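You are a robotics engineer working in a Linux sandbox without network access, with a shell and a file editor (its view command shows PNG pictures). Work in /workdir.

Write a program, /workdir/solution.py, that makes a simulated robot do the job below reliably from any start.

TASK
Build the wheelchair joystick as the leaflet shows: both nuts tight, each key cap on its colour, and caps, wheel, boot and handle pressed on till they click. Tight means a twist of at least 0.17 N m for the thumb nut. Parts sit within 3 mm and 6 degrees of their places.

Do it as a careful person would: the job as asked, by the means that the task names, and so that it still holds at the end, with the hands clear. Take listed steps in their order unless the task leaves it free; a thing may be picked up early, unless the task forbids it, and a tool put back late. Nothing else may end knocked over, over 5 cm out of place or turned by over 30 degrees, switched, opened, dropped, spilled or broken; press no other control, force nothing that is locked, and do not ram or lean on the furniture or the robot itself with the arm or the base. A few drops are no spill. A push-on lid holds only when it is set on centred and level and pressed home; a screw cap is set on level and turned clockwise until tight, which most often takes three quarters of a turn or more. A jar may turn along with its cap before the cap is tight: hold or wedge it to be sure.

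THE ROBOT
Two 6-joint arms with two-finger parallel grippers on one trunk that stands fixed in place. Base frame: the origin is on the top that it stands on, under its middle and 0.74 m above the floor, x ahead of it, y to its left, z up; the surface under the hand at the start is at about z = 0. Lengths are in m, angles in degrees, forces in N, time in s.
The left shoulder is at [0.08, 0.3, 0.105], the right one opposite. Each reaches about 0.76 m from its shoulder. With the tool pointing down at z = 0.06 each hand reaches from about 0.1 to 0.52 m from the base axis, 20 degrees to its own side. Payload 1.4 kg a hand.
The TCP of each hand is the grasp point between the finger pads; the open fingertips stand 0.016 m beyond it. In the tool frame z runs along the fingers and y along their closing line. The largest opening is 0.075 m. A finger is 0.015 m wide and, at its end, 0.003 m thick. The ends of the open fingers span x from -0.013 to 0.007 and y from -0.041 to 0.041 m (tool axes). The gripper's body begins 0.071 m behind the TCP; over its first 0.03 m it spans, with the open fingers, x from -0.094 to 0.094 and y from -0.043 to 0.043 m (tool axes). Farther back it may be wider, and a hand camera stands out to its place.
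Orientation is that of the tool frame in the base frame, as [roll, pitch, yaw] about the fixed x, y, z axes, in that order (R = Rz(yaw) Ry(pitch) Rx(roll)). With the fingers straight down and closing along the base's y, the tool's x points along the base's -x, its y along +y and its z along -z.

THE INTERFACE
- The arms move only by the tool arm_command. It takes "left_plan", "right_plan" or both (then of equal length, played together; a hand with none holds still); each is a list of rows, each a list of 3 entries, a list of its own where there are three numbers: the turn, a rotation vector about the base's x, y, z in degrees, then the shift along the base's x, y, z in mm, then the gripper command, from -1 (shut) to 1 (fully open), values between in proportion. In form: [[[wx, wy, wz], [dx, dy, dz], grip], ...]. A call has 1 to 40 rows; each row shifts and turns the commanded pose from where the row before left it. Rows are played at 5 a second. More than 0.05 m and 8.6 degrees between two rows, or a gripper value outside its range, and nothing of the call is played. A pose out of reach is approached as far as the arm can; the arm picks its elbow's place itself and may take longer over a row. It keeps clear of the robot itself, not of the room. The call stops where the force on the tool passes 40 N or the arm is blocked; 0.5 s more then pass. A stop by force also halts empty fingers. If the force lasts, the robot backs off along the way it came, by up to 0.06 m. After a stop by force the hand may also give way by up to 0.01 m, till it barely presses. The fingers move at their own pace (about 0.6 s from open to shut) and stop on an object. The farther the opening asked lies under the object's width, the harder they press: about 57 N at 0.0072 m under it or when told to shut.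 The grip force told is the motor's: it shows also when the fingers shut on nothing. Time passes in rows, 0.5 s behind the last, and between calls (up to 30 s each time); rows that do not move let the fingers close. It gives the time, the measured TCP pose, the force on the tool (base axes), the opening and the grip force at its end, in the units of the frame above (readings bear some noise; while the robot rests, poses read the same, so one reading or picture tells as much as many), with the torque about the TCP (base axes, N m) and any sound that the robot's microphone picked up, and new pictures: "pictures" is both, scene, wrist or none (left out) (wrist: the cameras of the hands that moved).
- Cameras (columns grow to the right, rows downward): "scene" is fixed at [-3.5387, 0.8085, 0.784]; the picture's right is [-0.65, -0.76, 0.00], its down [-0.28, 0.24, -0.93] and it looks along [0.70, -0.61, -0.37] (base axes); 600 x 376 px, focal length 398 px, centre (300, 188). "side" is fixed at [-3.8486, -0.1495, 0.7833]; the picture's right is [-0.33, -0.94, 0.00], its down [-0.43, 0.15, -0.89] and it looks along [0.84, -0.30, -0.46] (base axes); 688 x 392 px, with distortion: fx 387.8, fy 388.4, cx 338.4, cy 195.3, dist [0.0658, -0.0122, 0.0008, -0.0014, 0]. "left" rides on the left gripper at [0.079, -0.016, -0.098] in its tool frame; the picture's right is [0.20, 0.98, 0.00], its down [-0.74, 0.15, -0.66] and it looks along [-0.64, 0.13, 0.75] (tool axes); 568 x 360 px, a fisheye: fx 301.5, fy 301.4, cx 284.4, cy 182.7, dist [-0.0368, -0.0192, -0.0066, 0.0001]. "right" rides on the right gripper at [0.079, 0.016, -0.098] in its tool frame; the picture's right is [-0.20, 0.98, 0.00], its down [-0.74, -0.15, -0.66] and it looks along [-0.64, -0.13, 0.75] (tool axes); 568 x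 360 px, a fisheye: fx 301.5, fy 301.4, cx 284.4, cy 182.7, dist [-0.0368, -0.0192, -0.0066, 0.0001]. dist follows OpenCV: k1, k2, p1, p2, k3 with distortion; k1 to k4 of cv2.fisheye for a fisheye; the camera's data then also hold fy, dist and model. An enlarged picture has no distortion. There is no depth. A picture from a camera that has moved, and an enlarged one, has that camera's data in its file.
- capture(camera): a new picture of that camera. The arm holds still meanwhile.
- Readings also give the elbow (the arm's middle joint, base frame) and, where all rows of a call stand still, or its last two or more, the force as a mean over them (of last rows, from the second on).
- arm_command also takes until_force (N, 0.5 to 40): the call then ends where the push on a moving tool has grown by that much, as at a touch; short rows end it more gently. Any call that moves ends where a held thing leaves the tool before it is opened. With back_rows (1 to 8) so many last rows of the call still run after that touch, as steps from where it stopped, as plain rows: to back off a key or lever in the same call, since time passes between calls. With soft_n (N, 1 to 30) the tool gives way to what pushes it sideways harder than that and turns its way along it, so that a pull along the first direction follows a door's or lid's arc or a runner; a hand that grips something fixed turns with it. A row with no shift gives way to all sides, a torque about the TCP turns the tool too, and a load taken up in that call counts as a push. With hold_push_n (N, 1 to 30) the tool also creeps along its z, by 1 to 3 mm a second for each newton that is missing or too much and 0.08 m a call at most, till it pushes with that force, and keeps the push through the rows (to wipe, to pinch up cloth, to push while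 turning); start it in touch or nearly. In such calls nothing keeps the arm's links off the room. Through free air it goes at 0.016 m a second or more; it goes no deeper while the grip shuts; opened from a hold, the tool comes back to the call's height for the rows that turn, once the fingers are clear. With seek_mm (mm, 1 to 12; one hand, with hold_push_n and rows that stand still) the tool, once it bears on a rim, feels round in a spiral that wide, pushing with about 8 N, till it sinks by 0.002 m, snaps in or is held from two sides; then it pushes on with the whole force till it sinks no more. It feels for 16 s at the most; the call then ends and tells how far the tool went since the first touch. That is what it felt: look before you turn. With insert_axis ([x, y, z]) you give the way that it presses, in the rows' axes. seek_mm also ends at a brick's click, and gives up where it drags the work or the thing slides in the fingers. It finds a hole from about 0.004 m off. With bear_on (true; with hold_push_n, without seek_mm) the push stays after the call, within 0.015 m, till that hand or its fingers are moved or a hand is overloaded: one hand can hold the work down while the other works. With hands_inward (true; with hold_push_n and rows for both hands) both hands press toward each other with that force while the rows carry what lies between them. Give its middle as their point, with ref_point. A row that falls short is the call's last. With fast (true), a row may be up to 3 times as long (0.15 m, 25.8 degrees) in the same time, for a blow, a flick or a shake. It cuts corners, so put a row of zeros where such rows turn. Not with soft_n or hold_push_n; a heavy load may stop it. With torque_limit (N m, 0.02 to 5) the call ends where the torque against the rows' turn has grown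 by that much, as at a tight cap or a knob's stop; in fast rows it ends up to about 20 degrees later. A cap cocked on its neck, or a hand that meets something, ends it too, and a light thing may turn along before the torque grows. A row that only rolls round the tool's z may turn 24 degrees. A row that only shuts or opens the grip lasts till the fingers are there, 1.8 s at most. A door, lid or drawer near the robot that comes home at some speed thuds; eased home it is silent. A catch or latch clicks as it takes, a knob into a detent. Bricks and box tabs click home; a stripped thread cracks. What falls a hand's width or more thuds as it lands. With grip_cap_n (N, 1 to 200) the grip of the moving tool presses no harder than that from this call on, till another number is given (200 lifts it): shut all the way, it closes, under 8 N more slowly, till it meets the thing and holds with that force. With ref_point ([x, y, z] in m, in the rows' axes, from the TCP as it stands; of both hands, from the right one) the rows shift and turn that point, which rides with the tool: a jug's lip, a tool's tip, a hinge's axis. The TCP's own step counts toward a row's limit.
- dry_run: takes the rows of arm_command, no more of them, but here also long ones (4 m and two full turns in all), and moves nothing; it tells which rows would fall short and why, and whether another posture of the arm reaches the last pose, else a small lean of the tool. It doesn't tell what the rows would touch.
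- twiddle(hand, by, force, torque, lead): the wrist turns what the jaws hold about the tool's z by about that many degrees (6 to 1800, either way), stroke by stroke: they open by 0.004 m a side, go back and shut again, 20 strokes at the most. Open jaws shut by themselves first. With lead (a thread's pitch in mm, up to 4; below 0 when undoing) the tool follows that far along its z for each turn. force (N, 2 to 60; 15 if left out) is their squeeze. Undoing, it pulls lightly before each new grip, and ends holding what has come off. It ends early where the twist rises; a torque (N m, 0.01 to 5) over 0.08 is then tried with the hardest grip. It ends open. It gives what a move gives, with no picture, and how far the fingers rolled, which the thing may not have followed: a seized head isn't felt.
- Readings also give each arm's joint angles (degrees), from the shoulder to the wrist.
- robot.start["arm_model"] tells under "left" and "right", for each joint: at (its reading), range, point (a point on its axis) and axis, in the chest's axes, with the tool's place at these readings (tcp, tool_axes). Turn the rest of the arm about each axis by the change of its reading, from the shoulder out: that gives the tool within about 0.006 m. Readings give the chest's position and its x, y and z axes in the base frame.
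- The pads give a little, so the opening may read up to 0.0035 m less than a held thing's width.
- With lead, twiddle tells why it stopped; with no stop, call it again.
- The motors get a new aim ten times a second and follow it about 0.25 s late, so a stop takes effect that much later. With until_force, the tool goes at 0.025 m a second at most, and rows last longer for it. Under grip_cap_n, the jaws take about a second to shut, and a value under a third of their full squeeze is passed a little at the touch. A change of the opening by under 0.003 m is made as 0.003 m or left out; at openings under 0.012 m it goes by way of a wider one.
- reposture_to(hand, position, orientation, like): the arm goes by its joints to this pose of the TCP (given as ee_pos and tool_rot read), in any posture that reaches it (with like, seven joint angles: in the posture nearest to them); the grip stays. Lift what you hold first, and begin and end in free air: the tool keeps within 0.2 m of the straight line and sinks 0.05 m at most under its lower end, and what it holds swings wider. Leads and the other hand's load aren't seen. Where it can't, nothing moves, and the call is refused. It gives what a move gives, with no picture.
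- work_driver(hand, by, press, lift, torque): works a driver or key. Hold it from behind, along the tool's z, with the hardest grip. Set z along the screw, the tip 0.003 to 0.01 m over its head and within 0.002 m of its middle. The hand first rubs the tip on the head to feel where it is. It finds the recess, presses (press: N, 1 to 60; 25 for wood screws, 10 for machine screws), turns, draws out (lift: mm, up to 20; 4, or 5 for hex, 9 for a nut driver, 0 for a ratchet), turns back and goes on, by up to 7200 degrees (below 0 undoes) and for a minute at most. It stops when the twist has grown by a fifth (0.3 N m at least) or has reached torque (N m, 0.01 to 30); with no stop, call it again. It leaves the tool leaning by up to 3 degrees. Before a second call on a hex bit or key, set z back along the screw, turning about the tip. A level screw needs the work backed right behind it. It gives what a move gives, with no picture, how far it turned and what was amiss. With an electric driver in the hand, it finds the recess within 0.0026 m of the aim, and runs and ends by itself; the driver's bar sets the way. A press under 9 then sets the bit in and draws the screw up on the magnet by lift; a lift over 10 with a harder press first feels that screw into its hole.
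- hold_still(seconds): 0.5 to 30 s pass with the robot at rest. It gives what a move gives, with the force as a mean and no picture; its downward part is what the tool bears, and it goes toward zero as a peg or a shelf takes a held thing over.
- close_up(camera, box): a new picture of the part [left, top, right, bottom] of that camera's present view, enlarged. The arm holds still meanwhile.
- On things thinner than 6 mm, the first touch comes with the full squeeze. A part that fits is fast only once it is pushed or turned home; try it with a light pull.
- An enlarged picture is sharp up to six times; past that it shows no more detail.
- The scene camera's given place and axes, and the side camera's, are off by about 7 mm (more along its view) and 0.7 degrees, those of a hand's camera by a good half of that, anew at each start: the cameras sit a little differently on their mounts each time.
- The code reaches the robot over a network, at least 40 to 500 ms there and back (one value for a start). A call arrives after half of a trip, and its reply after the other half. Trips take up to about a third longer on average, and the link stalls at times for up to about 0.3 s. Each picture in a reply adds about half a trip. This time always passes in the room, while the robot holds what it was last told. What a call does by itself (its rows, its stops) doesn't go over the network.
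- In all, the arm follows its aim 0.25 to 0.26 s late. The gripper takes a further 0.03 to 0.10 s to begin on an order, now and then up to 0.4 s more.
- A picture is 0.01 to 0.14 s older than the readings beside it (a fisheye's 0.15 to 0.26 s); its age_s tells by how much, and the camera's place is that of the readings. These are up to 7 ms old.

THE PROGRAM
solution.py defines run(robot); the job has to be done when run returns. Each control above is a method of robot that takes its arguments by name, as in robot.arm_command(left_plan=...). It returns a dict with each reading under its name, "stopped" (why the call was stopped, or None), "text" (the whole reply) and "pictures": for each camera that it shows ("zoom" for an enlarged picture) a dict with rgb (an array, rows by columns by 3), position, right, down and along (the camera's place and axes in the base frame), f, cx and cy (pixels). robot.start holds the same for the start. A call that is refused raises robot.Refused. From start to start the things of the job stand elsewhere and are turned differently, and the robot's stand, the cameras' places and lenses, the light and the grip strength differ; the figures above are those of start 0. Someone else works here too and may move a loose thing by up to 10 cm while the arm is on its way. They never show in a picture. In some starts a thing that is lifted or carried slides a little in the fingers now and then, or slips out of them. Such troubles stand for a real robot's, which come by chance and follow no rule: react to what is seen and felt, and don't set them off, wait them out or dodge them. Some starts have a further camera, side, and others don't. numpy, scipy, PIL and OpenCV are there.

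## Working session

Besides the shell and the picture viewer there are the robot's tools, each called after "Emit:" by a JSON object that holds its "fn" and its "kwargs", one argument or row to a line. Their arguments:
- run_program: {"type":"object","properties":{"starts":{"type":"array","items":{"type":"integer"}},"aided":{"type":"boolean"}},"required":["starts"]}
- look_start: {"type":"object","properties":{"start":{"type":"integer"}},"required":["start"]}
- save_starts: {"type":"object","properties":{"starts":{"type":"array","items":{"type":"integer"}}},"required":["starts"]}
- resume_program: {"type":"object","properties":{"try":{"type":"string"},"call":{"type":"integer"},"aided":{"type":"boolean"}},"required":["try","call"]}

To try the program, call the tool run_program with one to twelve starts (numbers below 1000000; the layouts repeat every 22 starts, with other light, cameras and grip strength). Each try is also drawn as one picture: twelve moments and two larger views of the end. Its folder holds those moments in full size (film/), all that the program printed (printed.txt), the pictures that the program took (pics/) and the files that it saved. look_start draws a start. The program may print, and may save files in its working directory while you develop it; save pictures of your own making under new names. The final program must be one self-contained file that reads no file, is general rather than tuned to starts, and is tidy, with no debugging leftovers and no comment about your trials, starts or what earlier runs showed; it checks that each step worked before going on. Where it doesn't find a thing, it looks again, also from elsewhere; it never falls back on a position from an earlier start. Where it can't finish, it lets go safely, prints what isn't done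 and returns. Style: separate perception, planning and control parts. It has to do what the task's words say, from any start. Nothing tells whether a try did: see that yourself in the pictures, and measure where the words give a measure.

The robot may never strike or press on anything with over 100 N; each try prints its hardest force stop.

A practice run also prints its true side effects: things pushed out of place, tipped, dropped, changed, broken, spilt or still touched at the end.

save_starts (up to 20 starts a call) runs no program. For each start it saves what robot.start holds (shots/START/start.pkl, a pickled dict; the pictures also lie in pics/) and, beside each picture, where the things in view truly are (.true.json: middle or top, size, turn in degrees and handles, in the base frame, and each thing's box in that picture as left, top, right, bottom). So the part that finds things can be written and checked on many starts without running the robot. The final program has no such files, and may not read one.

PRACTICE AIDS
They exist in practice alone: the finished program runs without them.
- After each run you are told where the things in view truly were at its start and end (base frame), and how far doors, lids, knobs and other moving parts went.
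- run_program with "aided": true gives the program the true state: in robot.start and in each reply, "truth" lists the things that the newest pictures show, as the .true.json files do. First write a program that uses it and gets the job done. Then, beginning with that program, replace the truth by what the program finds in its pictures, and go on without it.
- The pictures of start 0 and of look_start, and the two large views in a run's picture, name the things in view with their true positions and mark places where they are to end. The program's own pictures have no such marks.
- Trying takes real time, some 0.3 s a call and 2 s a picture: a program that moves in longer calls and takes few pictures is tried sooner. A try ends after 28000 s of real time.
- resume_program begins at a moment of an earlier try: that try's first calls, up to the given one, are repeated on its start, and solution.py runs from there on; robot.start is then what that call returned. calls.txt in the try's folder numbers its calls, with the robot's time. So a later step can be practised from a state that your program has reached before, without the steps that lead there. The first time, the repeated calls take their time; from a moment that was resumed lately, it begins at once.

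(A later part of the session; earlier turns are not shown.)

```bash
cd /workdir && cat src/a_geometry.py src/b_arm_model.py src/b_models.py
```

```text
"""Builds the wheelchair joystick with two arms and their hand cameras.

The file has five parts: geometry, part models, perception, planning and control; the job itself comes last.
Poses are 4 x 4 matrices and lengths are in metres; only the part drawings are in millimetres.
"""
import contextlib
import copy
import functools
import itertools

import cv2
import numpy as np
from scipy import sparse
from scipy.linalg import block_diag
from scipy.ndimage import gaussian_filter1d
from scipy.sparse.csgraph import connected_components
from scipy.spatial import ConvexHull
from scipy.spatial.transform import Rotation

MM = 0.001
DEG = np.pi / 180


class Setback(Exception):
    """A step did not work; the caller may look again and retry."""


# ======================================================================================================================
# Geometry
# ======================================================================================================================

def pose(position=(0, 0, 0), rotation=None):
    result = np.eye(4)
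    result[:3, 3] = position
    if rotation is not None:
        result[:3, :3] = rotation
    return result


def turn(vector):
    return cv2.Rodrigues(np.asarray(vector, float))[0]


def turn_vector(rotation):
    return Rotation.from_matrix(rotation[:3, :3]).as_rotvec()


def shift(x=0.0, y=0.0, z=0.0):
    return pose((x, y, z))


def about(axis, degrees):
    return pose(rotation=turn(np.eye(3)["xyz".index(axis)] * degrees * DEG))


def flat_pose(x, y, yaw=0.0, z=0.0):
    return shift(x, y, z) @ about("z", yaw)


def inverse(frame):
    return pose(-frame[:3, 3] @ frame[:3, :3], frame[:3, :3].T)


def apply(frame, points):
    return np.asarray(points) @ frame[:3, :3].T + frame[:3, 3]


def nudge(frame, step):
    """The frame turned by step[:3] about its own origin and shifted by step[3:], both in the outer axes."""
    return pose(frame[:3, 3] + step[3:], turn(step[:3]) @ frame[:3, :3])


def step_between(start, end):
    return np.r_[turn_vector(end[:3, :3] @ start[:3, :3].T), end[:3, 3] - start[:3, 3]]


def distance(one, other):
    return float(np.linalg.norm(one[:2, 3] - other[:2, 3]))


def yaw_of(frame):
    return np.arctan2(frame[1, 0], frame[0, 0]) / DEG


def levelled(frame):
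    return flat_pose(*frame[:2, 3], yaw_of(frame), frame[2, 3])


def tilt_of(frame):
    return np.arccos(np.clip(frame[2, 2], -1, 1)) / DEG


def wrap(degrees, period=360):
    return (degrees + period / 2) % period - period / 2


def unit(vectors):
    return vectors / np.maximum(np.linalg.norm(vectors, axis=-1, keepdims=True), 1e-12)


def square_up(matrix):
    u, _, v = np.linalg.svd(matrix)
    return u @ v


def cross_matrices(vectors):
    return np.cross(np.eye(3), vectors[..., None, :])


def carried(offset):
    """Turns a step of a frame into the step of another that rides with it at an offset."""
    return np.block([[np.eye(3), np.zeros((3, 3))], [-cross_matrices(np.asarray(offset)), np.eye(3)]])


class Piece:
    """A convex piece of a thing, drawn in millimetres. Its outline is looked for in pictures if it is traced."""

    def __init__(self, points, colour, traced=True):
        self.points = np.asarray(points, float) * MM
        self.colour, self.traced = colour, traced
        hull = ConvexHull(self.points)
        self.planes, face = np.unique(hull.equations.round(7), axis=0, return_inverse=True)
        edges = [(*np.delete(corners, k), face[i], face[j])
                 for i, (corners, neighbours) in enumerate(zip(hull.simplices, hull.neighbors))
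                 for k, j in enumerate(neighbours) if i < j and face[i] != face[j]]
        self.edges = np.array(edges)
        self.centre = (self.points.min(0) + self.points.max(0)) / 2
        self.radius = np.linalg.norm(self.points - self.centre, axis=1).max()

    def outline(self, eye):
        """The two ends of every edge on the outline as seen from the eye."""
        facing = self.planes[:, :3] @ eye + self.planes[:, 3] > 0
        edges = self.edges[facing[self.edges[:, 2]] != facing[self.edges[:, 3]]]
        return self.points[edges[:, 0]], self.points[edges[:, 1]]

    def hit(self, eye, rays):
        """How far each unit ray from the eye goes till it meets the piece; infinite where it misses."""
        depth = np.full(len(rays), np.inf)
        offset = self.centre - eye
        near = np.flatnonzero(offset @ offset - (rays @ offset) ** 2 < self.radius ** 2)
        if len(near):
            slope = rays[near] @ self.planes[:, :3].T
            reach = -(self.planes[:, :3] @ eye + self.planes[:, 3]) / np.where(slope == 0, 1e-12, slope)
            enter = np.where(slope < 0, reach, -np.inf).max(1)
            leave = np.where(slope >= 0, reach, np.inf).min(1)
            depth[near] = np.where((enter < leave) & (enter > 0), enter, np.inf)
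        return depth

    def gap(self, points):
        """A lower bound on each point's distance from the piece; negative inside."""
        return (points @ self.planes[:, :3].T + self.planes[:, 3]).max(1)


def lathe(profile, x=0.0, y=0.0, sides=32):
    """The corners of a round body, from (radius, height) pairs."""
    angles = np.arange(sides) * 2 * np.pi / sides
    return [(x + r * np.cos(a), y + r * np.sin(a), z) for r, z in profile for a in angles]


def slab(length, width, corner, levels, x=0.0, y=0.0):
    """The corners of a box with rounded upright edges, from (inset, height) pairs."""
    points = []
    for (inset, z), quarter in itertools.product(levels, range(4)):
        sx, sy = [(1, 1), (-1, 1), (-1, -1), (1, -1)][quarter]
        radius = max(corner - inset, 0.0)
        for a in (quarter + np.linspace(0, 1, 6 if corner > 2 else 3)) * np.pi / 2:
            points.append((x + sx * (length / 2 - inset - radius) + radius * np.cos(a),
                           y + sy * (width / 2 - inset - radius) + radius * np.sin(a), z))
    return points


def block(length, width, bottom, top, x=0.0, y=0.0):
    return [(x + i * length / 2, y + j * width / 2, z) for i in (-1, 1) for j in (-1, 1) for z in (bottom, top)]


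DOWN = pose(rotation=np.diag([-1.0, 1.0, -1.0]))


class Linkage:
    """An arm's joints: base turn, shoulder, elbow, wrist pitch, wrist sway and roll, all in radians."""

    def __init__(self, model, chest):
        point, axis = np.array(model["point"]) + chest, np.array(model["axis"])
        tool = pose(np.array(model["tcp"]) + chest, square_up(np.array(model["tool_axes"]).T))
        self.base = np.array([point[0, 0], point[0, 1], point[1, 2]])
        self.shoulder = np.linalg.norm(point[1] - self.base)
        self.upper, self.fore = np.linalg.norm(point[3] - point[1]), np.linalg.norm(point[4] - point[3])
        self.crank = (model["at"][1] + model["at"][3]) * DEG - np.arccos((point[4, 2] - point[3, 2]) / self.fore)
        along = unit(np.cross(axis[4], axis[5]))
        drop = along * ((point[5] - point[4]) @ along)
        self.drop = np.linalg.norm(drop)
        self.wrist = apply(inverse(tool), point[4] + drop) * (1, 0, 1)
        limits = np.array(model["range"])[[0, 1, 3, 4, 5, 6]]
        limits[0] = np.sort(limits[0] * np.sign(axis[0, 2]))
        limits[4] -= 90
        self.limits = limits * DEG

    def joints(self, angles):
        """The tool's pose, and a point on and the direction of each joint's axis."""
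        heading = turn((0, 0, angles[0]))
        pitches = np.cumsum(angles[1:4]) - (0, self.crank, 0)
        links = np.c_[np.sin(pitches), np.zeros(3), np.cos(pitches)] * [[self.upper], [self.fore], [self.drop]]
        points = self.base + np.cumsum(np.r_[[(0, 0, 0), (self.shoulder, 0, 0)], links, [(0, 0, 0)]], 0) @ heading.T
        pitched = heading @ turn((0, pitches[2] - np.pi, 0))
        rotation = pitched @ turn((angles[4], 0, 0)) @ DOWN[:3, :3] @ turn((0, 0, angles[5]))
        axes = np.array([(0, 0, 1), heading[:, 1], heading[:, 1], heading[:, 1], pitched[:, 0], rotation[:, 2]])
        return pose(points[5] - rotation @ self.wrist, rotation), points, axes

    def tool(self, angles):
        return self.joints(angles)[0]

    def angles(self, tool):
        """The joint angles for a tool pose, or None if it is too far away. Joint limits are not heeded."""
        wrist = apply(tool, self.wrist) - self.base
        heading = np.arctan2(wrist[1], wrist[0])
        local = turn((0, 0, -heading)) @ tool[:3, :3]
        sway, pitch = np.arcsin(np.clip(local[1, 2], -1, 1)), np.arctan2(-local[0, 2], -local[2, 2])
        roll = np.arctan2(local[1, 0], local[1, 1])
        out = np.hypot(wrist[0], wrist[1]) - self.shoulder + self.drop * np.sin(pitch)
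        up = wrist[2] + self.drop * np.cos(pitch)
        cosine = (out ** 2 + up ** 2 - self.upper ** 2 - self.fore ** 2) / (2 * self.upper * self.fore)
        if abs(cosine) > 0.995:
            return None
        bend = np.arccos(cosine)
        shoulder = np.arctan2(out, up) - np.arctan2(self.fore * np.sin(bend), self.upper + self.fore * cosine)
        return np.array([heading, shoulder, bend + self.crank, pitch + np.pi - shoulder - bend - self.crank, sway, roll])

    def loads(self, angles):
        """A rough measure of the weight that each joint bears, in N m."""
        tool, points, axes = self.joints(angles)
        centres = np.r_[(points[1:4] + points[2:5]) / 2, [apply(tool, (-0.035, 0, -0.12))]]
        weights = np.array([12.0, 9.0, 6.0, 9.0])[:, None] * (0, 0, -1)
        return np.array([axis @ np.cross(centres[first:] - point, weights[first:]).sum(0)
                         for point, axis, first in zip(points, axes, (0, 0, 1, 2, 3, 3))])


class Calibration:
    """How an arm truly stands for given motor readings: joint offsets, sag, the lean of its foot, the camera's seat."""

    GIVE = 1 / np.array([80.0, 80.0, 80.0, 10.0, 10.0, 10.0])
    SAG = np.array([0.0, 0.05, 0.15, 0.6, 1.1, 0.0]) * DEG
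    SPREAD = np.r_[np.full(6, 2.5 * DEG), np.array([0.001, 0.08, 0.12, 0.4, 0.6, 0.001]) * DEG,
                   np.repeat([0.3 * DEG, 1.5 * MM], 3)]
    SHARED_SPREAD = np.r_[np.zeros(12), 1.5 * DEG, 1.5 * DEG, 0, 0, 0, 5 * MM]

    def __init__(self, linkage, mount):
        self.linkage = linkage
        self.told_mount = self.mount = self.seen_mount = mount
        self.mount_information = np.diag(np.repeat([0.4 * DEG, 4 * MM], 3) ** -2)
        self.values, self.foot = np.zeros(18), np.eye(4)
        self.table_colour = None

    def adjust(self, step):
        self.values, self.mount = self.values + step[:18], nudge(self.mount, step[18:])
        self.foot = nudge(np.eye(4), self.values[12:])

    def error(self, angles):
        return self.values[:6] + (self.SAG + self.values[6:12]) * self.linkage.loads(angles)

    def true_tool(self, angles):
        return self.foot @ self.linkage.tool(angles + self.error(angles))

    def motor_angles(self, tool):
        """The motor angles that bring the true tool to a pose, or None."""
        angles = self.linkage.angles(inverse(self.foot) @ tool)
        return None if angles is None else angles - self.error(angles - self.values[:6])

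    def pushing(self, angles, push):
        """The motor angles to aim for so that the tool stays where it is and presses straight down with a force."""
        tool, points, axes = self.linkage.joints(angles)
        return angles - push * np.cross(axes, tool[:3, 3] - points)[:, 2] * (self.GIVE + self.SAG + self.values[6:12])

    def angles_of(self, picture):
        return self.linkage.angles(picture.told @ inverse(self.told_mount))

    def place(self, picture):
        picture.camera = self.true_tool(self.angles_of(picture)) @ self.mount

    def camera_slopes(self, angles, play):
        """The camera's pose, and how it moves with the values and with its seat."""
        tool, points, axes = self.linkage.joints(angles + self.error(angles) + play)
        camera = tool @ self.mount
        joints = np.c_[axes, np.cross(axes, camera[:3, 3] - points)].T
        return self.foot @ camera, np.c_[joints, joints * self.linkage.loads(angles), carried(camera[:3, 3]),
                                         np.kron(np.eye(2), tool[:3, :3])]


# ======================================================================================================================
# Part models. Colours are relative to the table top's.
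# ======================================================================================================================

TABLE = np.ones(3)
DARK = np.array([0.27, 0.30, 0.36])
BLACK = np.array([0.21, 0.22, 0.26])
SHELL = np.array([0.32, 0.36, 0.46])
PANEL = np.array([0.72, 0.80, 0.99])
PALE = np.array([0.95, 1.03, 1.24])
STEEL = np.array([1.05, 1.12, 1.32])
BRASS = np.array([0.85, 0.66, 0.20])
BLUE = np.array([0.28, 0.52, 1.10])
ORANGE = np.array([1.15, 0.63, 0.25])
RED = np.array([0.88, 0.28, 0.29])
YELLOW = np.array([1.10, 0.98, 0.26])
GREEN = np.array([0.30, 0.68, 0.40])
LACQUER = np.array([0.22, 0.50, 0.32])
OPEN = 75 * MM
FULL_GRIP = 200


@functools.lru_cache(maxsize=40)
def hand_model(opening):
    """The fingers and the gripper's body in the tool frame, for an opening in millimetres."""
    def level(z, back, front_thickness, back_thickness):
        face = 1.33 * (16 - z) / 50
        return [(back, face, z), (6, face, z), (6, front_thickness, z), (back, back_thickness, z)]

    tip = level(15.7, -5.3, 1.9, 1.5) + [(5.4, 1.6, 16)] + level(14.7, -6.3, 2.7, 2.5)
    levels = [tip, level(-10, -29.8, 7, 4.5), level(-25, -44, 13.3, 8), level(-46, -68, 22.7, 12),
              level(-72, -94, 24, 20)]
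    pieces = [Piece([(x, side * (y + opening / 2), z) for x, y, z in levels[k] + levels[k + 1]], DARK, k < 3)
              for side in (-1, 1) for k in range(4)]
    return pieces + [Piece(block(104, 88, -130, -66, x=-42), DARK, False)]


def hand_points(opening):
    """Points along the hand's lower edges and under its body and camera, for checking clearance."""
    levels = np.array([(16, -6, 3), (-10, -30, 7), (-25, -44, 13.5), (-46, -68, 23), (-68, -94, 24)])
    heights = np.arange(16, -69, -6.0)
    back, thickness = (np.interp(-heights, -levels[:, 0], levels[:, k]) for k in (1, 2))
    fingers = [(x, side * (opening / MM / 2 + y), z) for z, b, t in zip(heights, back, thickness)
               for x, y in ((6, 0), (6, t), (b, 0), (b, 0.7 * t), (b / 2 + 3, t)) for side in (-1, 1)]
    body = itertools.product(np.linspace(-94, 12, 9), np.linspace(-56, 56, 9), (-70,))
    camera = itertools.product(np.linspace(30, 100, 6), np.linspace(-38, 38, 7), (-72,))
    return np.array(fingers + list(body) + list(camera)) * MM


class Grip:
    """Where the fingers take a part, in millimetres: their tips' height, the width, and the hand's possible yaws."""

    def __init__(self, tips, width, yaws, x=0.0, y=0.0, force=FULL_GRIP):
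        self.tips = np.array([x, y, tips]) * MM
        self.width, self.yaws, self.force = width * MM, yaws, force

    def tool(self, yaw, lean=0.0):
        """The tool's pose in the part's frame. It leans about the closing line, toward the fins if positive."""
        rise = 6 * MM * (np.cos(lean * DEG) + abs(np.sin(lean * DEG)))
        return pose(self.tips + (0, 0, rise)) @ about("z", yaw) @ about("y", -lean) @ DOWN @ shift(z=-10 * MM)


class Kind:
    """A kind of part. Its frame lies in the middle of its underside.

    period is the yaw after which it repeats, and level the height in millimetres at which it is looked for.
    """

    def __init__(self, name, pieces, period, grips, level):
        self.name, self.pieces, self.period, self.grips, self.level = name, pieces, period, grips, level * MM
        self.corners = np.concatenate([piece.points for piece in pieces])
        self.low, self.high = self.corners.min(0), self.corners.max(0)
        self.long = self.high[0] > 0.06
        self.upright, self.rest = self, np.eye(4)
        self.box = np.array(list(itertools.product(*zip(self.low, self.high))))
        self.skin = np.array(list(itertools.product(
            *(np.linspace(a, b, 2 + int((b - a) / (12 * MM))) for a, b in zip(self.low[:2], self.high[:2])),
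            (self.low[2], self.high[2]))))


def tipped(kind, rest, grips, level):
    """A kind as it lies on its side; rest is the upright kind's frame in the new one."""
    pieces = [Piece(apply(rest, piece.points) / MM, piece.colour, piece.traced) for piece in kind.pieces]
    result = Kind("lying " + kind.name, pieces, 360, grips, level)
    result.upright, result.rest = kind, rest
    return result


def disc(radius, z, x=0.0, y=0.0):
    return lathe([(radius, z - 0.02), (radius, z)], x, y)


def peg(radius, bottom, top, chamfer, x=0.0, y=0.0):
    return lathe([(radius, bottom), (radius, top - chamfer), (radius - chamfer, top)], x, y)


ANY_YAW = tuple(range(0, 360, 15))
STUDS = (-76.9, 76.9)
KEYS = {"green": (GREEN, -18), "yellow": (YELLOW, 0), "red": (RED, 18)}

CASE_SHELL = np.array(slab(180, 56, 7.9, [(3.1, 0), (0.4, 2.8), (0, 33.2), (0.75, 34)]))

CASE = Kind("case", [
    Piece(CASE_SHELL[CASE_SHELL[:, 2] < 3], DARK),
    *(Piece(CASE_SHELL[CASE_SHELL[:, 0] * side > 0], DARK) for side in (-1, 1)),
    *(Piece(CASE_SHELL[CASE_SHELL[:, 1] * side > 24.5], DARK) for side in (-1, 1)),
    *(Piece(lathe([(6.5, 3), (6.5, 34)], x, sides=12), DARK, False) for x in STUDS),
    Piece([(-90 - z, y, x + 17.5) for x, y, z in lathe([(4.8, -1), (4.8, 11.8)], sides=16)], BLACK),
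    *(Piece(peg(3, 34.5, 55, 0.8, x), STEEL) for x in STUDS),
], 360, [Grip(12, 56, (0, 180), x) for x in (0, -25, 25, -45, 45)], 15)

BOARD = Kind("circuit board", [
    Piece(block(58, 42, 0, 1.6), LACQUER),
    Piece(slab(17.8, 17.8, 0.7, [(0, 1.6), (0, 19.2), (0.5, 19.7)], y=-1.9), BLACK),
    *(Piece(peg(3.4, 1.6, 10.7, 0.4, x, -12), STEEL) for x in (-21, 21)),
    *(Piece(disc(2.6, 1.65, x, 13), 0.7 * TABLE, False) for x in (-21, 21)),
], 360, [Grip(7, 18, (0, 180, 90, 270), y=-2)], 2)

UNIT = Kind("stick unit", [
    Piece(slab(32, 32, 0.6, [(0, 0), (0, 22.8), (0.4, 23.2)]), BLUE),
    Piece(lathe([(11, 23.2), (10.2, 25.2), (8.2, 27), (5, 28.2)]), BLACK),
    Piece(peg(5, 28.2, 85.6, 1), np.array([0.95, 0.98, 1.08])),
], 90, [Grip(58, 10, ANY_YAW)], 15)

COVER = Kind("cover", [
    Piece(slab(180, 56, 8.1, [(0, 0), (0, 9.3), (0.6, 9.9)]), SHELL),
    Piece(block(64, 52, 9.9, 9.95, x=-30), PANEL),
    *(Piece(disc(8.3, 10, -12, y), colour) for colour, y in KEYS.values()),
    *(Piece(peg(3, 10, 15.8, 1, -12, y), PALE) for _, y in KEYS.values()),
    Piece(peg(3, 10, 18.8, 1.3, -43), PANEL),
    Piece(lathe([(16.3, 9.9), (16.3, 15)], 30), SHELL),
], 360, [Grip(2.5, 56, (0, 180), x) for x in (0, -20, 20, -40, 40)], 9)

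NUT = Kind("thumb nut", [
    Piece(lathe([(10.3, 3.4), (10.8, 3.9), (10.8, 12.5), (10.3, 13)]), BRASS),
    Piece(disc(3.27, 13.05), np.array([0.4, 0.2, 0.05])),
    Piece(lathe([(7, 0), (7, 3.4)]), 0.6 * BRASS, False),
], 0, [Grip(4, 21.5, ANY_YAW)], 9)

CAPS = {name: Kind(name + " cap", [Piece(lathe([(6.8, 0), (7.1, 0.3), (7.1, 10.9), (5.9, 12.2)]), colour)], 0,
                   [Grip(4, 14, ANY_YAW)], 9) for name, (colour, _) in KEYS.items()}

WHEEL = Kind("speed wheel", [
    Piece(lathe([(10.8, 0), (10.8, 14.7), (10.4, 15.1)]), np.array([0.64, 0.68, 0.8])),
    Piece(lathe([(10.4, 15.1), (9.5, 16)]), np.array([1.06, 1.15, 1.39])),
], 0, [Grip(4.5, 21.5, ANY_YAW)], 15)

BOOT = Kind("rubber boot", [
    Piece(lathe([(20.5, 0), (20.5, 8.4), (16, 11)]), BLACK),
    Piece(lathe([(16.3, 10.5), (18.4, 12.6), (13.4, 15.2)]), BLACK),
    Piece(lathe([(13.5, 15), (15.5, 17), (10.5, 19.7)]), BLACK),
    Piece(lathe([(10, 20), (11.9, 22), (6.3, 26)]), BLACK),
], 0, [Grip(3.5, 41, ANY_YAW, force=10)], 9)

HANDLE = Kind("handle", [
    Piece(lathe([(10.2, 0), (10, 16)]), ORANGE),
    Piece(lathe([(10, 16), (15, 29), (16, 39), (12.6, 46.7), (5.6, 50)]), ORANGE),
], 0, [Grip(27, 32, ANY_YAW)], 15)
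LYING_HANDLE = tipped(HANDLE, shift(z=14.5 * MM) @ about("y", 79.5) @ shift(z=-25 * MM), [Grip(8, 32, (0, 180), 12)], 15)

PARTS = [COVER, CASE, BOARD, UNIT, HANDLE, BOOT, NUT, NUT, WHEEL, *CAPS.values()]

RESTING = {kind: [kind] for kind in (CASE, BOARD, UNIT, COVER, NUT, WHEEL, BOOT, *CAPS.values())}
RESTING[HANDLE] = [LYING_HANDLE, HANDLE]


class Step:
    """A step of the leaflet: a part, the part that bears it, its seat there, and how it is made fast.

    heights, in millimetres over the seat: where the part is clear of all, where its fit begins, and where it rests.
    The hand takes the given yaw in the host's frame. A spigot is a pin, in the seat's frame, that the part goes over.
    """

    def __init__(self, kind, host, seat, heights, fastening=None, yaw=0, spigot=None):
        self.kind, self.host, self.fastening, self.yaw, self.spigot = kind, host, fastening, yaw, spigot
        self.seat = pose(np.array(seat) * MM)
        self.clear, self.mouth, self.rest = np.array(heights) * MM
        self.aside = 65 * MM if kind.long else kind.high[1] + 13 * MM if spigot else 0.0


def stick_over(seat):
    return UNIT, [Piece(peg(5, 36 - seat, 55.6 - seat, 1), UNIT.pieces[-1].colour)]


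STEPS = [
    Step(BOARD, CASE, (-31, 0, 8), (47, 7, 0)),
    Step(UNIT, CASE, (30, 0, 4), (51, 8, 0)),
    Step(COVER, CASE, (0, 0, 34), (56, 21, 0)),
    *(Step(NUT, COVER, (x, 0, 9.9), (14, 11, 5.5), "screw", spigot=(CASE, [Piece(peg(3, 0, 11.1, 0.8), STEEL)]))
      for x in STUDS),
    *(Step(CAPS[name], COVER, (-12, y, 9.9), (13, 6, 1), "press", 90) for name, (_, y) in KEYS.items()),
    Step(WHEEL, COVER, (-43, 0, 9.9), (16, 9, 1.5), "press"),
    Step(BOOT, COVER, (30, 0, 9.9), (46, 22, 5), "press", spigot=stick_over(9.9)),
    Step(HANDLE, COVER, (30, 0, 37), (19, 19, 2), "press", spigot=stick_over(37)),
]

LEAFLET_WIDTH, LEAFLET_LEAN = 0.42, 26.8
```

```bash
cd /workdir && cat src/c_pictures.py src/d_calibration.py
```

```text
# ======================================================================================================================
# Perception: pictures, and fitting a model's outline to them
# ======================================================================================================================

OPPONENT = np.array([[1, 1, 1], [4.5, -4.5, 0], [-2.25, -2.25, 4.5]], np.float32) / 3


class Picture:
    """A hand camera's picture. Its camera pose is the best known one; 'told' is the one from the motors."""

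    def __init__(self, data):
        self.rgb = data["rgb"]
        self.size = np.array(self.rgb.shape[1::-1])
        self.focal = np.array([data["f"], data.get("fy", data["f"])])
        self.middle = np.array([data["cx"], data["cy"]]) - 0.5
        self.fisheye = np.r_[data["dist"][::-1], 1] if data.get("model") == "fisheye" else None
        self.told = pose(data["position"], square_up(np.array([data["right"], data["down"], data["along"]]).T))
        self.camera = self.told
        self.calibration = self.table_colour = self.told_tool = self.opening = self.load = None

    def colours(self):
        """Brightness, redness and blueness relative to the table top."""
        return (self.rgb / self.table_colour).astype(np.float32) @ OPPONENT.T

    @property
    def tool(self):
        return self.camera @ inverse(self.calibration.mount)

    @property
    def hand(self):
        return hand_model(round(self.opening / MM)), self.tool

    @property
    def riders(self):
        """The hand, and what it holds."""
        return [self.hand] + ([(self.load[0], self.tool @ self.load[1])] if self.load else [])

    def table_top(self):
        """Which pixels show bare table, by its hue. Patches of shadow on a wall come near it, but not on average."""
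        brightness, redness, blueness = cv2.split(cv2.blur(self.colours, (5, 5)))
        mask = (brightness > 0.4) & (np.abs(redness) < 0.1 * brightness)
        mask &= (blueness < 0.07 * brightness) & (blueness > -0.15 * brightness)
        patch = cv2.connectedComponents(mask.astype(np.uint8))[1]
        return mask & (np.bincount(patch.ravel(), (blueness - 0.035 * brightness).ravel()) < 0)[patch]

    def pixels(self, points):
        local = apply(inverse(self.camera), np.atleast_2d(points))
        off = np.maximum(np.hypot(local[:, 0], local[:, 1]), 1e-12)
        angle = np.minimum(np.arctan2(off, local[:, 2]), 1.35)
        radius = np.tan(angle) if self.fisheye is None else angle * np.polyval(self.fisheye, angle ** 2)
        return local[:, :2] * (radius / off)[:, None] * self.focal + self.middle

    def local_rays(self, pixels):
        flat = (np.atleast_2d(pixels) - self.middle) / self.focal
        radius = np.maximum(np.hypot(flat[:, 0], flat[:, 1]), 1e-12)
        angle = np.arctan(radius)
        if self.fisheye is not None:
            for _ in range(8):
                angle = np.minimum(radius / np.polyval(self.fisheye, angle ** 2), 1.35)
        return np.c_[flat * (np.sin(angle) / radius)[:, None], np.cos(angle)]

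    def rays(self, pixels):
        return self.local_rays(pixels) @ self.camera[:3, :3].T

    def on_level(self, pixels, height):
        """Where the pixels' rays meet a level plane."""
        rays = self.rays(pixels)
        return self.camera[:3, 3] + rays * (height - self.camera[2, 3]) / np.minimum(rays[:, 2:], -1e-3)

    def inside(self, pixels, margin=2.0):
        result = np.all((pixels > margin) & (pixels < self.size - 1 - margin), axis=1)
        if self.fisheye is not None:
            result &= np.linalg.norm((pixels - self.middle) / self.focal, axis=1) < 0.9
        return result

    def sample(self, pixels):
        grid = np.asarray(pixels, np.float32).reshape(len(pixels), -1, 2)
        values = cv2.remap(self.colours, grid, None, cv2.INTER_LINEAR, borderMode=cv2.BORDER_REPLICATE)
        return values.reshape(*np.shape(pixels)[:-1], 3)

    def scale_at(self, point):
        """Pixels per metre at a point."""
        return self.focal[0] / np.linalg.norm(point - self.camera[:3, 3])


def first_hits(scene, eye, rays):
    """For each ray: the distance, the colour and the identity of the first piece that it meets, or of the table."""
    depth = np.full(len(rays), np.inf)
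    colour = np.tile(TABLE, (len(rays), 1))
    identity = np.zeros(len(rays), np.int64)
    for pieces, frame in scene:
        local_eye, local_rays = apply(inverse(frame), eye), rays @ frame[:3, :3]
        for piece in pieces:
            reach = piece.hit(local_eye, local_rays)
            nearer = reach < depth
            depth[nearer], colour[nearer], identity[nearer] = reach[nearer], piece.colour, id(piece)
    return depth, colour, identity


def visible_outline(picture, pieces, frame, others, spacing=4.0):
    """Outline points that can be seen: place, direction, outward picture normal and expected colour step."""
    eye = picture.camera[:3, 3]
    rows = []
    for piece in (piece for piece in pieces if piece.traced):
        starts, ends = (apply(frame, corners) for corners in piece.outline(apply(inverse(frame), eye)))
        lengths = np.linalg.norm(picture.pixels(ends) - picture.pixels(starts), axis=1)
        bounds = np.cumsum(np.minimum(lengths, 2000))
        marks = np.arange(spacing / 2, bounds[-1] if len(bounds) else 0, spacing)
        if len(marks):
            edge = np.searchsorted(bounds, marks)
            share = (bounds[edge] - marks) / np.minimum(lengths, 2000)[edge]
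            rows.append((starts[edge] + share[:, None] * (ends - starts)[edge], unit(ends - starts)[edge],
                         np.tile(apply(frame, piece.centre), (len(marks), 1)),
                         np.tile(piece.colour, (len(marks), 1))))
    if not rows:
        return (np.zeros((0, 3)),) * 4
    points, directions, centres, own = (np.concatenate(column) for column in zip(*rows))
    keep = picture.inside(picture.pixels(points), 4)
    points, directions, centres, own = points[keep], directions[keep], centres[keep], own[keep]
    outward = unit(np.cross(directions, points - eye))
    outward *= np.sign(np.sum(outward * (points - centres), axis=1))[:, None]
    reach = np.linalg.norm(points - eye, axis=1)
    margin = np.maximum(1.5 * reach / picture.focal[0], 0.5 * MM)[:, None]
    scene = [(pieces, frame)] + list(others)
    depth_in, colour_in, _ = first_hits(scene, eye, unit(points - outward * margin - eye))
    depth_out, colour_out, _ = first_hits(scene, eye, unit(points + outward * margin - eye))
    step = (colour_out - own) @ OPPONENT.T
    seen = (np.abs(colour_in - own).sum(1) < 0.2) & (np.linalg.norm(step, axis=1) > 0.17)
    seen &= (depth_in > reach - 8 * MM) & (depth_out > reach - 2.5 * margin[:, 0])
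    return points[seen], directions[seen], outward[seen], step[seen]


def find_edges(picture, points, directions, outward, steps, search):
    """Looks across the outline for the expected colour step. Gives the edge's rays and which were found."""
    pixels = picture.pixels(points)
    along = unit(picture.pixels(points + directions * 1e-4) - pixels)
    normal = along[:, ::-1] * (1, -1)
    normal *= np.sign(np.sum(normal * (picture.pixels(points + outward * 1e-4) - pixels), axis=1))[:, None]
    span = max(search * picture.scale_at(points.mean(0)), 2.5)
    pitch = max(0.5, span / 30)
    offsets = np.arange(-span - 3, span + 3 + pitch, pitch)
    lines = pixels[:, None] + normal[:, None] * offsets[:, None]
    colours = sum(picture.sample(lines + along[:, None] * side) for side in (-1.3, 0, 1.3)) / 3
    profile = np.einsum("nkc,nc->nk", colours, steps / np.sum(steps ** 2, axis=1, keepdims=True))
    blur = max(0.9, 0.13 * MM * picture.scale_at(points.mean(0)), pitch) / pitch
    slope = gaussian_filter1d(profile, blur, axis=1, order=1, mode="nearest") * blur * 2.5
    peaks = (slope[:, 1:-1] >= slope[:, :-2]) & (slope[:, 1:-1] > slope[:, 2:]) & (np.abs(offsets[1:-1]) <= span)
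    merit = np.where(peaks, np.minimum(slope[:, 1:-1], 0.6) * (1 - 0.5 * (offsets[1:-1] / span) ** 2), 0)
    best, rows = merit.argmax(1) + 1, np.arange(len(points))
    before, top, after = slope[rows, best - 1], slope[rows, best], slope[rows, best + 1]
    offset = offsets[best] + pitch * np.clip((after - before) / np.maximum(4 * top - 2 * before - 2 * after, 1e-9),
                                             -0.5, 0.5)
    return picture.rays(pixels + normal * offset[:, None]), merit.max(1) > 0.11


class Fit:
    """A fitted pose, and how much of its visible outline lies on edges.

    support is that share for the whole outline, and weakest for those stretches that face the worst supported way.
    """

    def __init__(self, frame, length=0.0, support=0.0, weakest=0.0):
        self.pose, self.length, self.support, self.weakest = frame, length, support, weakest

    def good(self, support=0.5, length=15 * MM):
        return self.support >= support and self.length >= length and self.weakest >= support / 2


def fit_outline(pictures, pieces, prior, spread, others=(), searches=(4 * MM, 2 * MM, 1 * MM, 0.6 * MM), axes=None):
    """Moves a model from its prior pose till its outline lies on the pictures' edges.

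    spread holds the prior's deviations: three turns in degrees and three shifts in millimetres, along axes.
    """
    basis = np.kron(np.eye(2), np.eye(3) if axes is None else axes[:3, :3])
    stiffness = basis @ np.diag((np.array(spread, float) * np.repeat([DEG, MM], 3)) ** -2) @ basis.T
    frame, fit = prior, Fit(prior)
    ways = np.array([(np.cos(angle), np.sin(angle), 0) for angle in np.arange(0, np.pi, np.pi / 12)])
    for search in searches:
        rows, expected, facing = [], 0.0, np.full(len(ways), 1e-9)
        for picture in pictures:
            points, directions, outward, steps = visible_outline(picture, pieces, frame, others)
            if len(points) >= 4:
                rays, found = find_edges(picture, points, directions, outward, steps, search)
                eye = picture.camera[:3, 3]
                pixel = np.linalg.norm(points - eye, axis=1) / picture.focal[0]
                expected += pixel.sum()
                facing += pixel @ (outward @ ways.T) ** 2
                rows.append(np.c_[apply(inverse(frame), points), unit(np.cross(directions, rays)),
                                  np.tile(eye, (len(points), 1)), pixel][found])
        if sum(map(len, rows)) < 4:
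            return Fit(frame)
        local, normals, eyes, pixel = np.split(np.concatenate(rows), [3, 6, 9], axis=1)
        pixel = pixel[:, 0]
        noise = 0.08 * MM + 0.3 * pixel
        for width in (1.0, 0.6, 0.35, 0.25, 0.2):
            points = apply(frame, local)
            errors = np.sum((points - eyes) * normals, axis=1)
            slopes = np.c_[np.cross(points - frame[:3, 3], normals), normals]
            share = 1 / (1 + (errors / np.maximum(search * width, 1.3 * noise)) ** 2) ** 2
            weights = share * np.minimum(4 * pixel / (4 * MM), 0.5) / noise ** 2
            information = slopes.T @ (slopes * weights[:, None])
            pull = slopes.T @ (weights * errors) + stiffness @ step_between(prior, frame)
            frame = nudge(frame, -np.linalg.solve(information + stiffness, pull))
        met = pixel * (np.abs(errors) < 0.25 * MM + 0.7 * pixel)
        fit = Fit(frame, 4 * met.sum(), met.sum() / expected, np.min(met @ (normals @ ways.T) ** 2 / facing))
    return fit


# ======================================================================================================================
# Perception: calibrating the arms from what their cameras see of the room
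# ======================================================================================================================

@functools.lru_cache(maxsize=64)
def features(picture):
    """Rays and descriptors of the picture's landmarks, leaving out those on the hand itself."""
    grey = cv2.cvtColor(picture.rgb, cv2.COLOR_RGB2GRAY)
    keys, descriptors = cv2.SIFT_create(900, contrastThreshold=0.012).detectAndCompute(grey, None)
    if not keys:
        return np.zeros((0, 3)), np.zeros((0, 128), np.float32)
    pixels = np.array([key.pt for key in keys]) - 0.25
    keep = picture.inside(pixels, 5)
    for offset in ((-8, 4), (8, 4), (0, 10)):
        keep &= np.isinf(first_hits(picture.riders, picture.camera[:3, 3], picture.rays(pixels + offset))[0])
    return picture.local_rays(pixels[keep]), np.sqrt(descriptors / descriptors.sum(1, keepdims=True))[keep]


def matches(one, other):
    """The pairs of landmarks that two pictures share."""
    (marks, descriptors), (other_marks, other_descriptors) = features(one), features(other)
    if min(len(marks), len(other_marks)) < 10:
        return []
    likeness = descriptors @ other_descriptors.T
    second, best = np.partition(likeness, -2, axis=1)[:, -2:].T
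    i = np.flatnonzero(1 - best < 0.56 * (1 - second))
    j = likeness.argmax(1)[i]
    planes = unit(np.cross(other.camera[:3, 3] - one.camera[:3, 3], marks[i] @ one.camera[:3, :3].T))
    likely = np.abs(np.sum(planes * (other_marks[j] @ other.camera[:3, :3].T), axis=1)) < 0.15
    i, j = i[likely], j[likely]
    if len(i) < 10:
        return []
    flat = [rays[:, :2] / rays[:, 2:] for rays in (marks[i], other_marks[j])]
    agreed = cv2.findEssentialMat(*flat, np.eye(3), cv2.RANSAC, 0.99, 0.003, 100)[1]
    return [] if agreed is None or agreed.sum() < 10 else np.c_[i, j][agreed[:, 0] > 0]


def tracks(pictures):
    """Landmarks seen in three pictures or more: their rough places, and (picture, landmark, ray) per sighting."""
    marks = [features(picture)[0] for picture in pictures]
    first, marks = np.cumsum([0, *map(len, marks)]), np.concatenate(marks)
    pairs = [(0, 0)]
    for a, b in itertools.combinations(range(len(pictures)), 2):
        pairs += [(first[a] + i, first[b] + j) for i, j in matches(pictures[a], pictures[b])]
    graph = sparse.coo_matrix((np.ones(len(pairs)), np.transpose(pairs)), shape=(first[-1], first[-1]))
    label = connected_components(graph, directed=False)[1]
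    view = np.repeat(np.arange(len(pictures)), np.diff(first))
    cameras = np.array([picture.camera for picture in pictures])
    points, sightings = [], []
    for members in (np.flatnonzero(label == k) for k in np.flatnonzero(np.bincount(label) >= 3)):
        eyes = cameras[view[members], :3, 3]
        rays = np.einsum("nij,nj->ni", cameras[view[members], :3, :3], marks[members])
        across = np.eye(3) - rays[:, :, None] * rays[:, None]
        point = np.linalg.solve(across.sum(0) + 1e-9 * np.eye(3), np.einsum("nij,nj->i", across, eyes))
        reach = np.linalg.norm(point - eyes, axis=1)
        if (len(set(view[members])) == len(members) and 0.15 < reach.min() < 1.2
                and np.linalg.norm(unit(point - eyes) - rays, axis=1).max() < 0.12):
            sightings += [(view[k], len(points), *marks[k]) for k in members]
            points.append(point)
    return np.reshape(points, (-1, 3)), np.reshape(sightings, (-1, 5))


def block_rows(blocks, columns, count):
    """A sparse matrix with one block in each block row."""
    shape = (len(blocks) * blocks.shape[1], count * blocks.shape[2])
    return sparse.bsr_matrix((blocks, columns, np.arange(len(blocks) + 1)), shape=shape).tocsr()


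def calibrate(pictures, anchors=()):
    """Adjusts the arms' calibrations and the landmarks till all sightings agree. Gives the well-fixed landmarks.

    Anchors are further landmarks whose height is known: each a point and its (picture, ray) sightings.
    """
    points, sightings = tracks(pictures)
    if len(points) < 25:
        raise Setback("too few landmarks in view to calibrate the arms")
    free = len(points)
    for point, rays in anchors:
        sightings = np.r_[sightings, [(view, len(points), *ray) for view, ray in rays]]
        points = np.r_[points, [point]]
    heights, anchored = points[:, 2].copy(), (np.arange(len(points)) >= free) / (0.2 * MM) ** 2
    view, mark = sightings[:, :2].T.astype(int)
    arms = list(dict.fromkeys(picture.calibration for picture in pictures))
    angles = [picture.calibration.angles_of(picture) for picture in pictures]
    play, shared = np.zeros((len(pictures), 6)), 24 * len(arms)
    spread = block_diag(*(block_diag(np.diag(arm.SPREAD ** 2), np.linalg.inv(arm.mount_information)) for arm in arms))
    spread += np.kron(np.ones((len(arms), len(arms))), np.diag(np.r_[Calibration.SHARED_SPREAD, np.zeros(6)] ** 2))
    stiffness = block_diag(np.linalg.inv(spread), np.eye(play.size) / (0.1 * DEG) ** 2)
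    for round_ in range(20):
        slopes = np.zeros((len(pictures), 6, len(stiffness)))
        for k, picture in enumerate(pictures):
            picture.camera, own = picture.calibration.camera_slopes(angles[k], play[k])
            first = 24 * arms.index(picture.calibration)
            slopes[k, :, first:first + 24], slopes[k, :, shared + 6 * k:shared + 6 * k + 6] = own, own[:, :6]
        slopes = slopes.reshape(play.size, -1)
        cameras = np.array([picture.camera for picture in pictures])[view]
        rays = np.einsum("nij,nj->ni", cameras[:, :3, :3], sightings[:, 2:])
        offsets = points[mark] - cameras[:, :3, 3]
        errors = np.linalg.norm(unit(offsets) - rays, axis=1)
        weights = np.where(mark < free, 1 / 0.0015, 1 / 0.0008)
        weights = weights / np.sqrt(1 + (errors / max(0.0023, 0.1 * 0.6 ** round_)) ** 2)
        across = np.eye(3) - unit(offsets)[:, :, None] * unit(offsets)[:, None]
        across /= np.linalg.norm(offsets, axis=1)[:, None, None]
        by_view = block_rows(np.concatenate([cross_matrices(rays), -across], 2) * weights[:, None, None], view,
                             len(pictures))
        by_point = block_rows(across * weights[:, None, None], mark, len(points))
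        residual = ((unit(offsets) - rays) * weights[:, None]).ravel()
        firmness = np.tile(10 * np.eye(3), (len(points), 1, 1))
        np.add.at(firmness, mark, across @ across * weights[:, None, None] ** 2)
        blur = np.sqrt(np.trace(np.linalg.inv(firmness), axis1=1, axis2=2))
        firmness[:, 2, 2] += anchored
        point_pull = by_point.T @ residual + np.outer(anchored * (points[:, 2] - heights), (0, 0, 1)).ravel()
        give = block_rows(np.linalg.inv(firmness), np.arange(len(points)), len(points))
        coupling = by_view.T @ by_point
        information = slopes.T @ (by_view.T @ by_view - coupling @ give @ coupling.T).toarray() @ slopes + stiffness
        state = np.r_[np.ravel([np.r_[arm.values, step_between(arm.seen_mount, arm.mount)] for arm in arms]),
                      play.ravel()]
        pull = slopes.T @ (by_view.T @ residual - coupling @ (give @ point_pull)) + stiffness @ state
        step = -np.linalg.solve(information, pull)
        points = points - (give @ (point_pull + coupling.T @ (slopes @ step))).reshape(-1, 3)
        play += step[shared:].reshape(-1, 6)
        for arm, own in zip(arms, step[:shared].reshape(-1, 24)):
            arm.adjust(own)
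    calibrate.debug = (np.linalg.inv(information), errors[mark >= free], play)  # DEBUG
    return points[(blur < 12 * MM) & (np.bincount(mark, errors < 0.004) >= 3)]


def learn_hand(calibration, pictures):
    """Learns from pictures with open fingers where the camera sits on its hand."""
    mounts = [inverse(picture.told_tool) @ picture.told for picture in pictures]
    calibration.told_mount = nudge(mounts[0], np.median([step_between(mounts[0], mount) for mount in mounts], 0))
    calibration.mount = calibration.seen_mount = calibration.told_mount
    learn_table_colour(calibration, pictures)
    hand = hand_model(round(OPEN / MM))
    typical = copy.copy(pictures[0])
    typical.camera = calibration.told_mount
    typical.colours = np.percentile([picture.colours for picture in pictures], 60, axis=0).astype(np.float32)
    fits = [fit_outline([typical], hand, shift(x * MM, y * MM), (0.01, 0.01, 0.01, 6, 6, 6),
                        searches=np.array([6, 4, 3, 2, 1]) * MM) for x in (-5, 0, 5) for y in (-4, 4)]
    fit = max(fits, key=lambda fit: fit.support)
    log("fingers", fit.pose[:3, 3] / MM, fit.support)  # DEBUG
    if fit.good():
        calibration.mount = calibration.seen_mount = inverse(fit.pose) @ calibration.told_mount
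        at_fingers = carried(-calibration.mount[:3, 3])
        calibration.mount_information = at_fingers.T @ np.diag(np.repeat([0.35 * DEG, 0.6 * MM], 3) ** -2) @ at_fingers
    for picture in pictures:
        calibration.place(picture)


def tint(rgb):
    return np.log(rgb[..., ::2] + 4.0) - np.log(rgb[..., 1:2] + 4.0)


def learn_table_colour(calibration, pictures):
    """Most of what lies straight below the camera is bare table, and the rest is bluer: that gives its hue."""
    samples = []
    for picture in pictures:
        calibration.place(picture)
        pixels = np.mgrid[8:picture.size[0]:8, 8:picture.size[1]:8].reshape(2, -1).T
        pixels = pixels[picture.inside(pixels) & (picture.rays(pixels)[:, 2] < -0.8)]
        samples.append(cv2.blur(picture.rgb.astype(np.float32), (5, 5))[pixels[:, 1], pixels[:, 0]])
    samples = np.concatenate(samples)
    samples = samples[samples[:, 1] > 0.6 * np.median(samples[:, 1])]
    hue = np.array([np.median(tint(samples)[:, 0]), np.percentile(tint(samples)[:, 1], 25)])
    for _ in range(5):
        bare = samples[np.abs(tint(samples) - hue).max(1) < 0.04]
        hue = tint(bare).mean(0)
    calibration.table_colour = bare.mean(0)
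    for picture in pictures:
        weigh_light(picture)


def weigh_light(picture):
    """Notes how bright the table top is in this picture, since the exposure changes."""
    usual = picture.calibration.table_colour
    rgb = cv2.blur(picture.rgb, (5, 5))[::5, ::5].reshape(-1, 3)
    bare = rgb[(np.abs(tint(rgb) - tint(usual)).max(1) < 0.05) & (rgb[:, 1] > 0.3 * np.percentile(rgb[:, 1], 95))]
    picture.table_colour = usual * (np.median(bare[:, 1]) / usual[1] if len(bare) > 0.03 * len(rgb) else 1.3)
```

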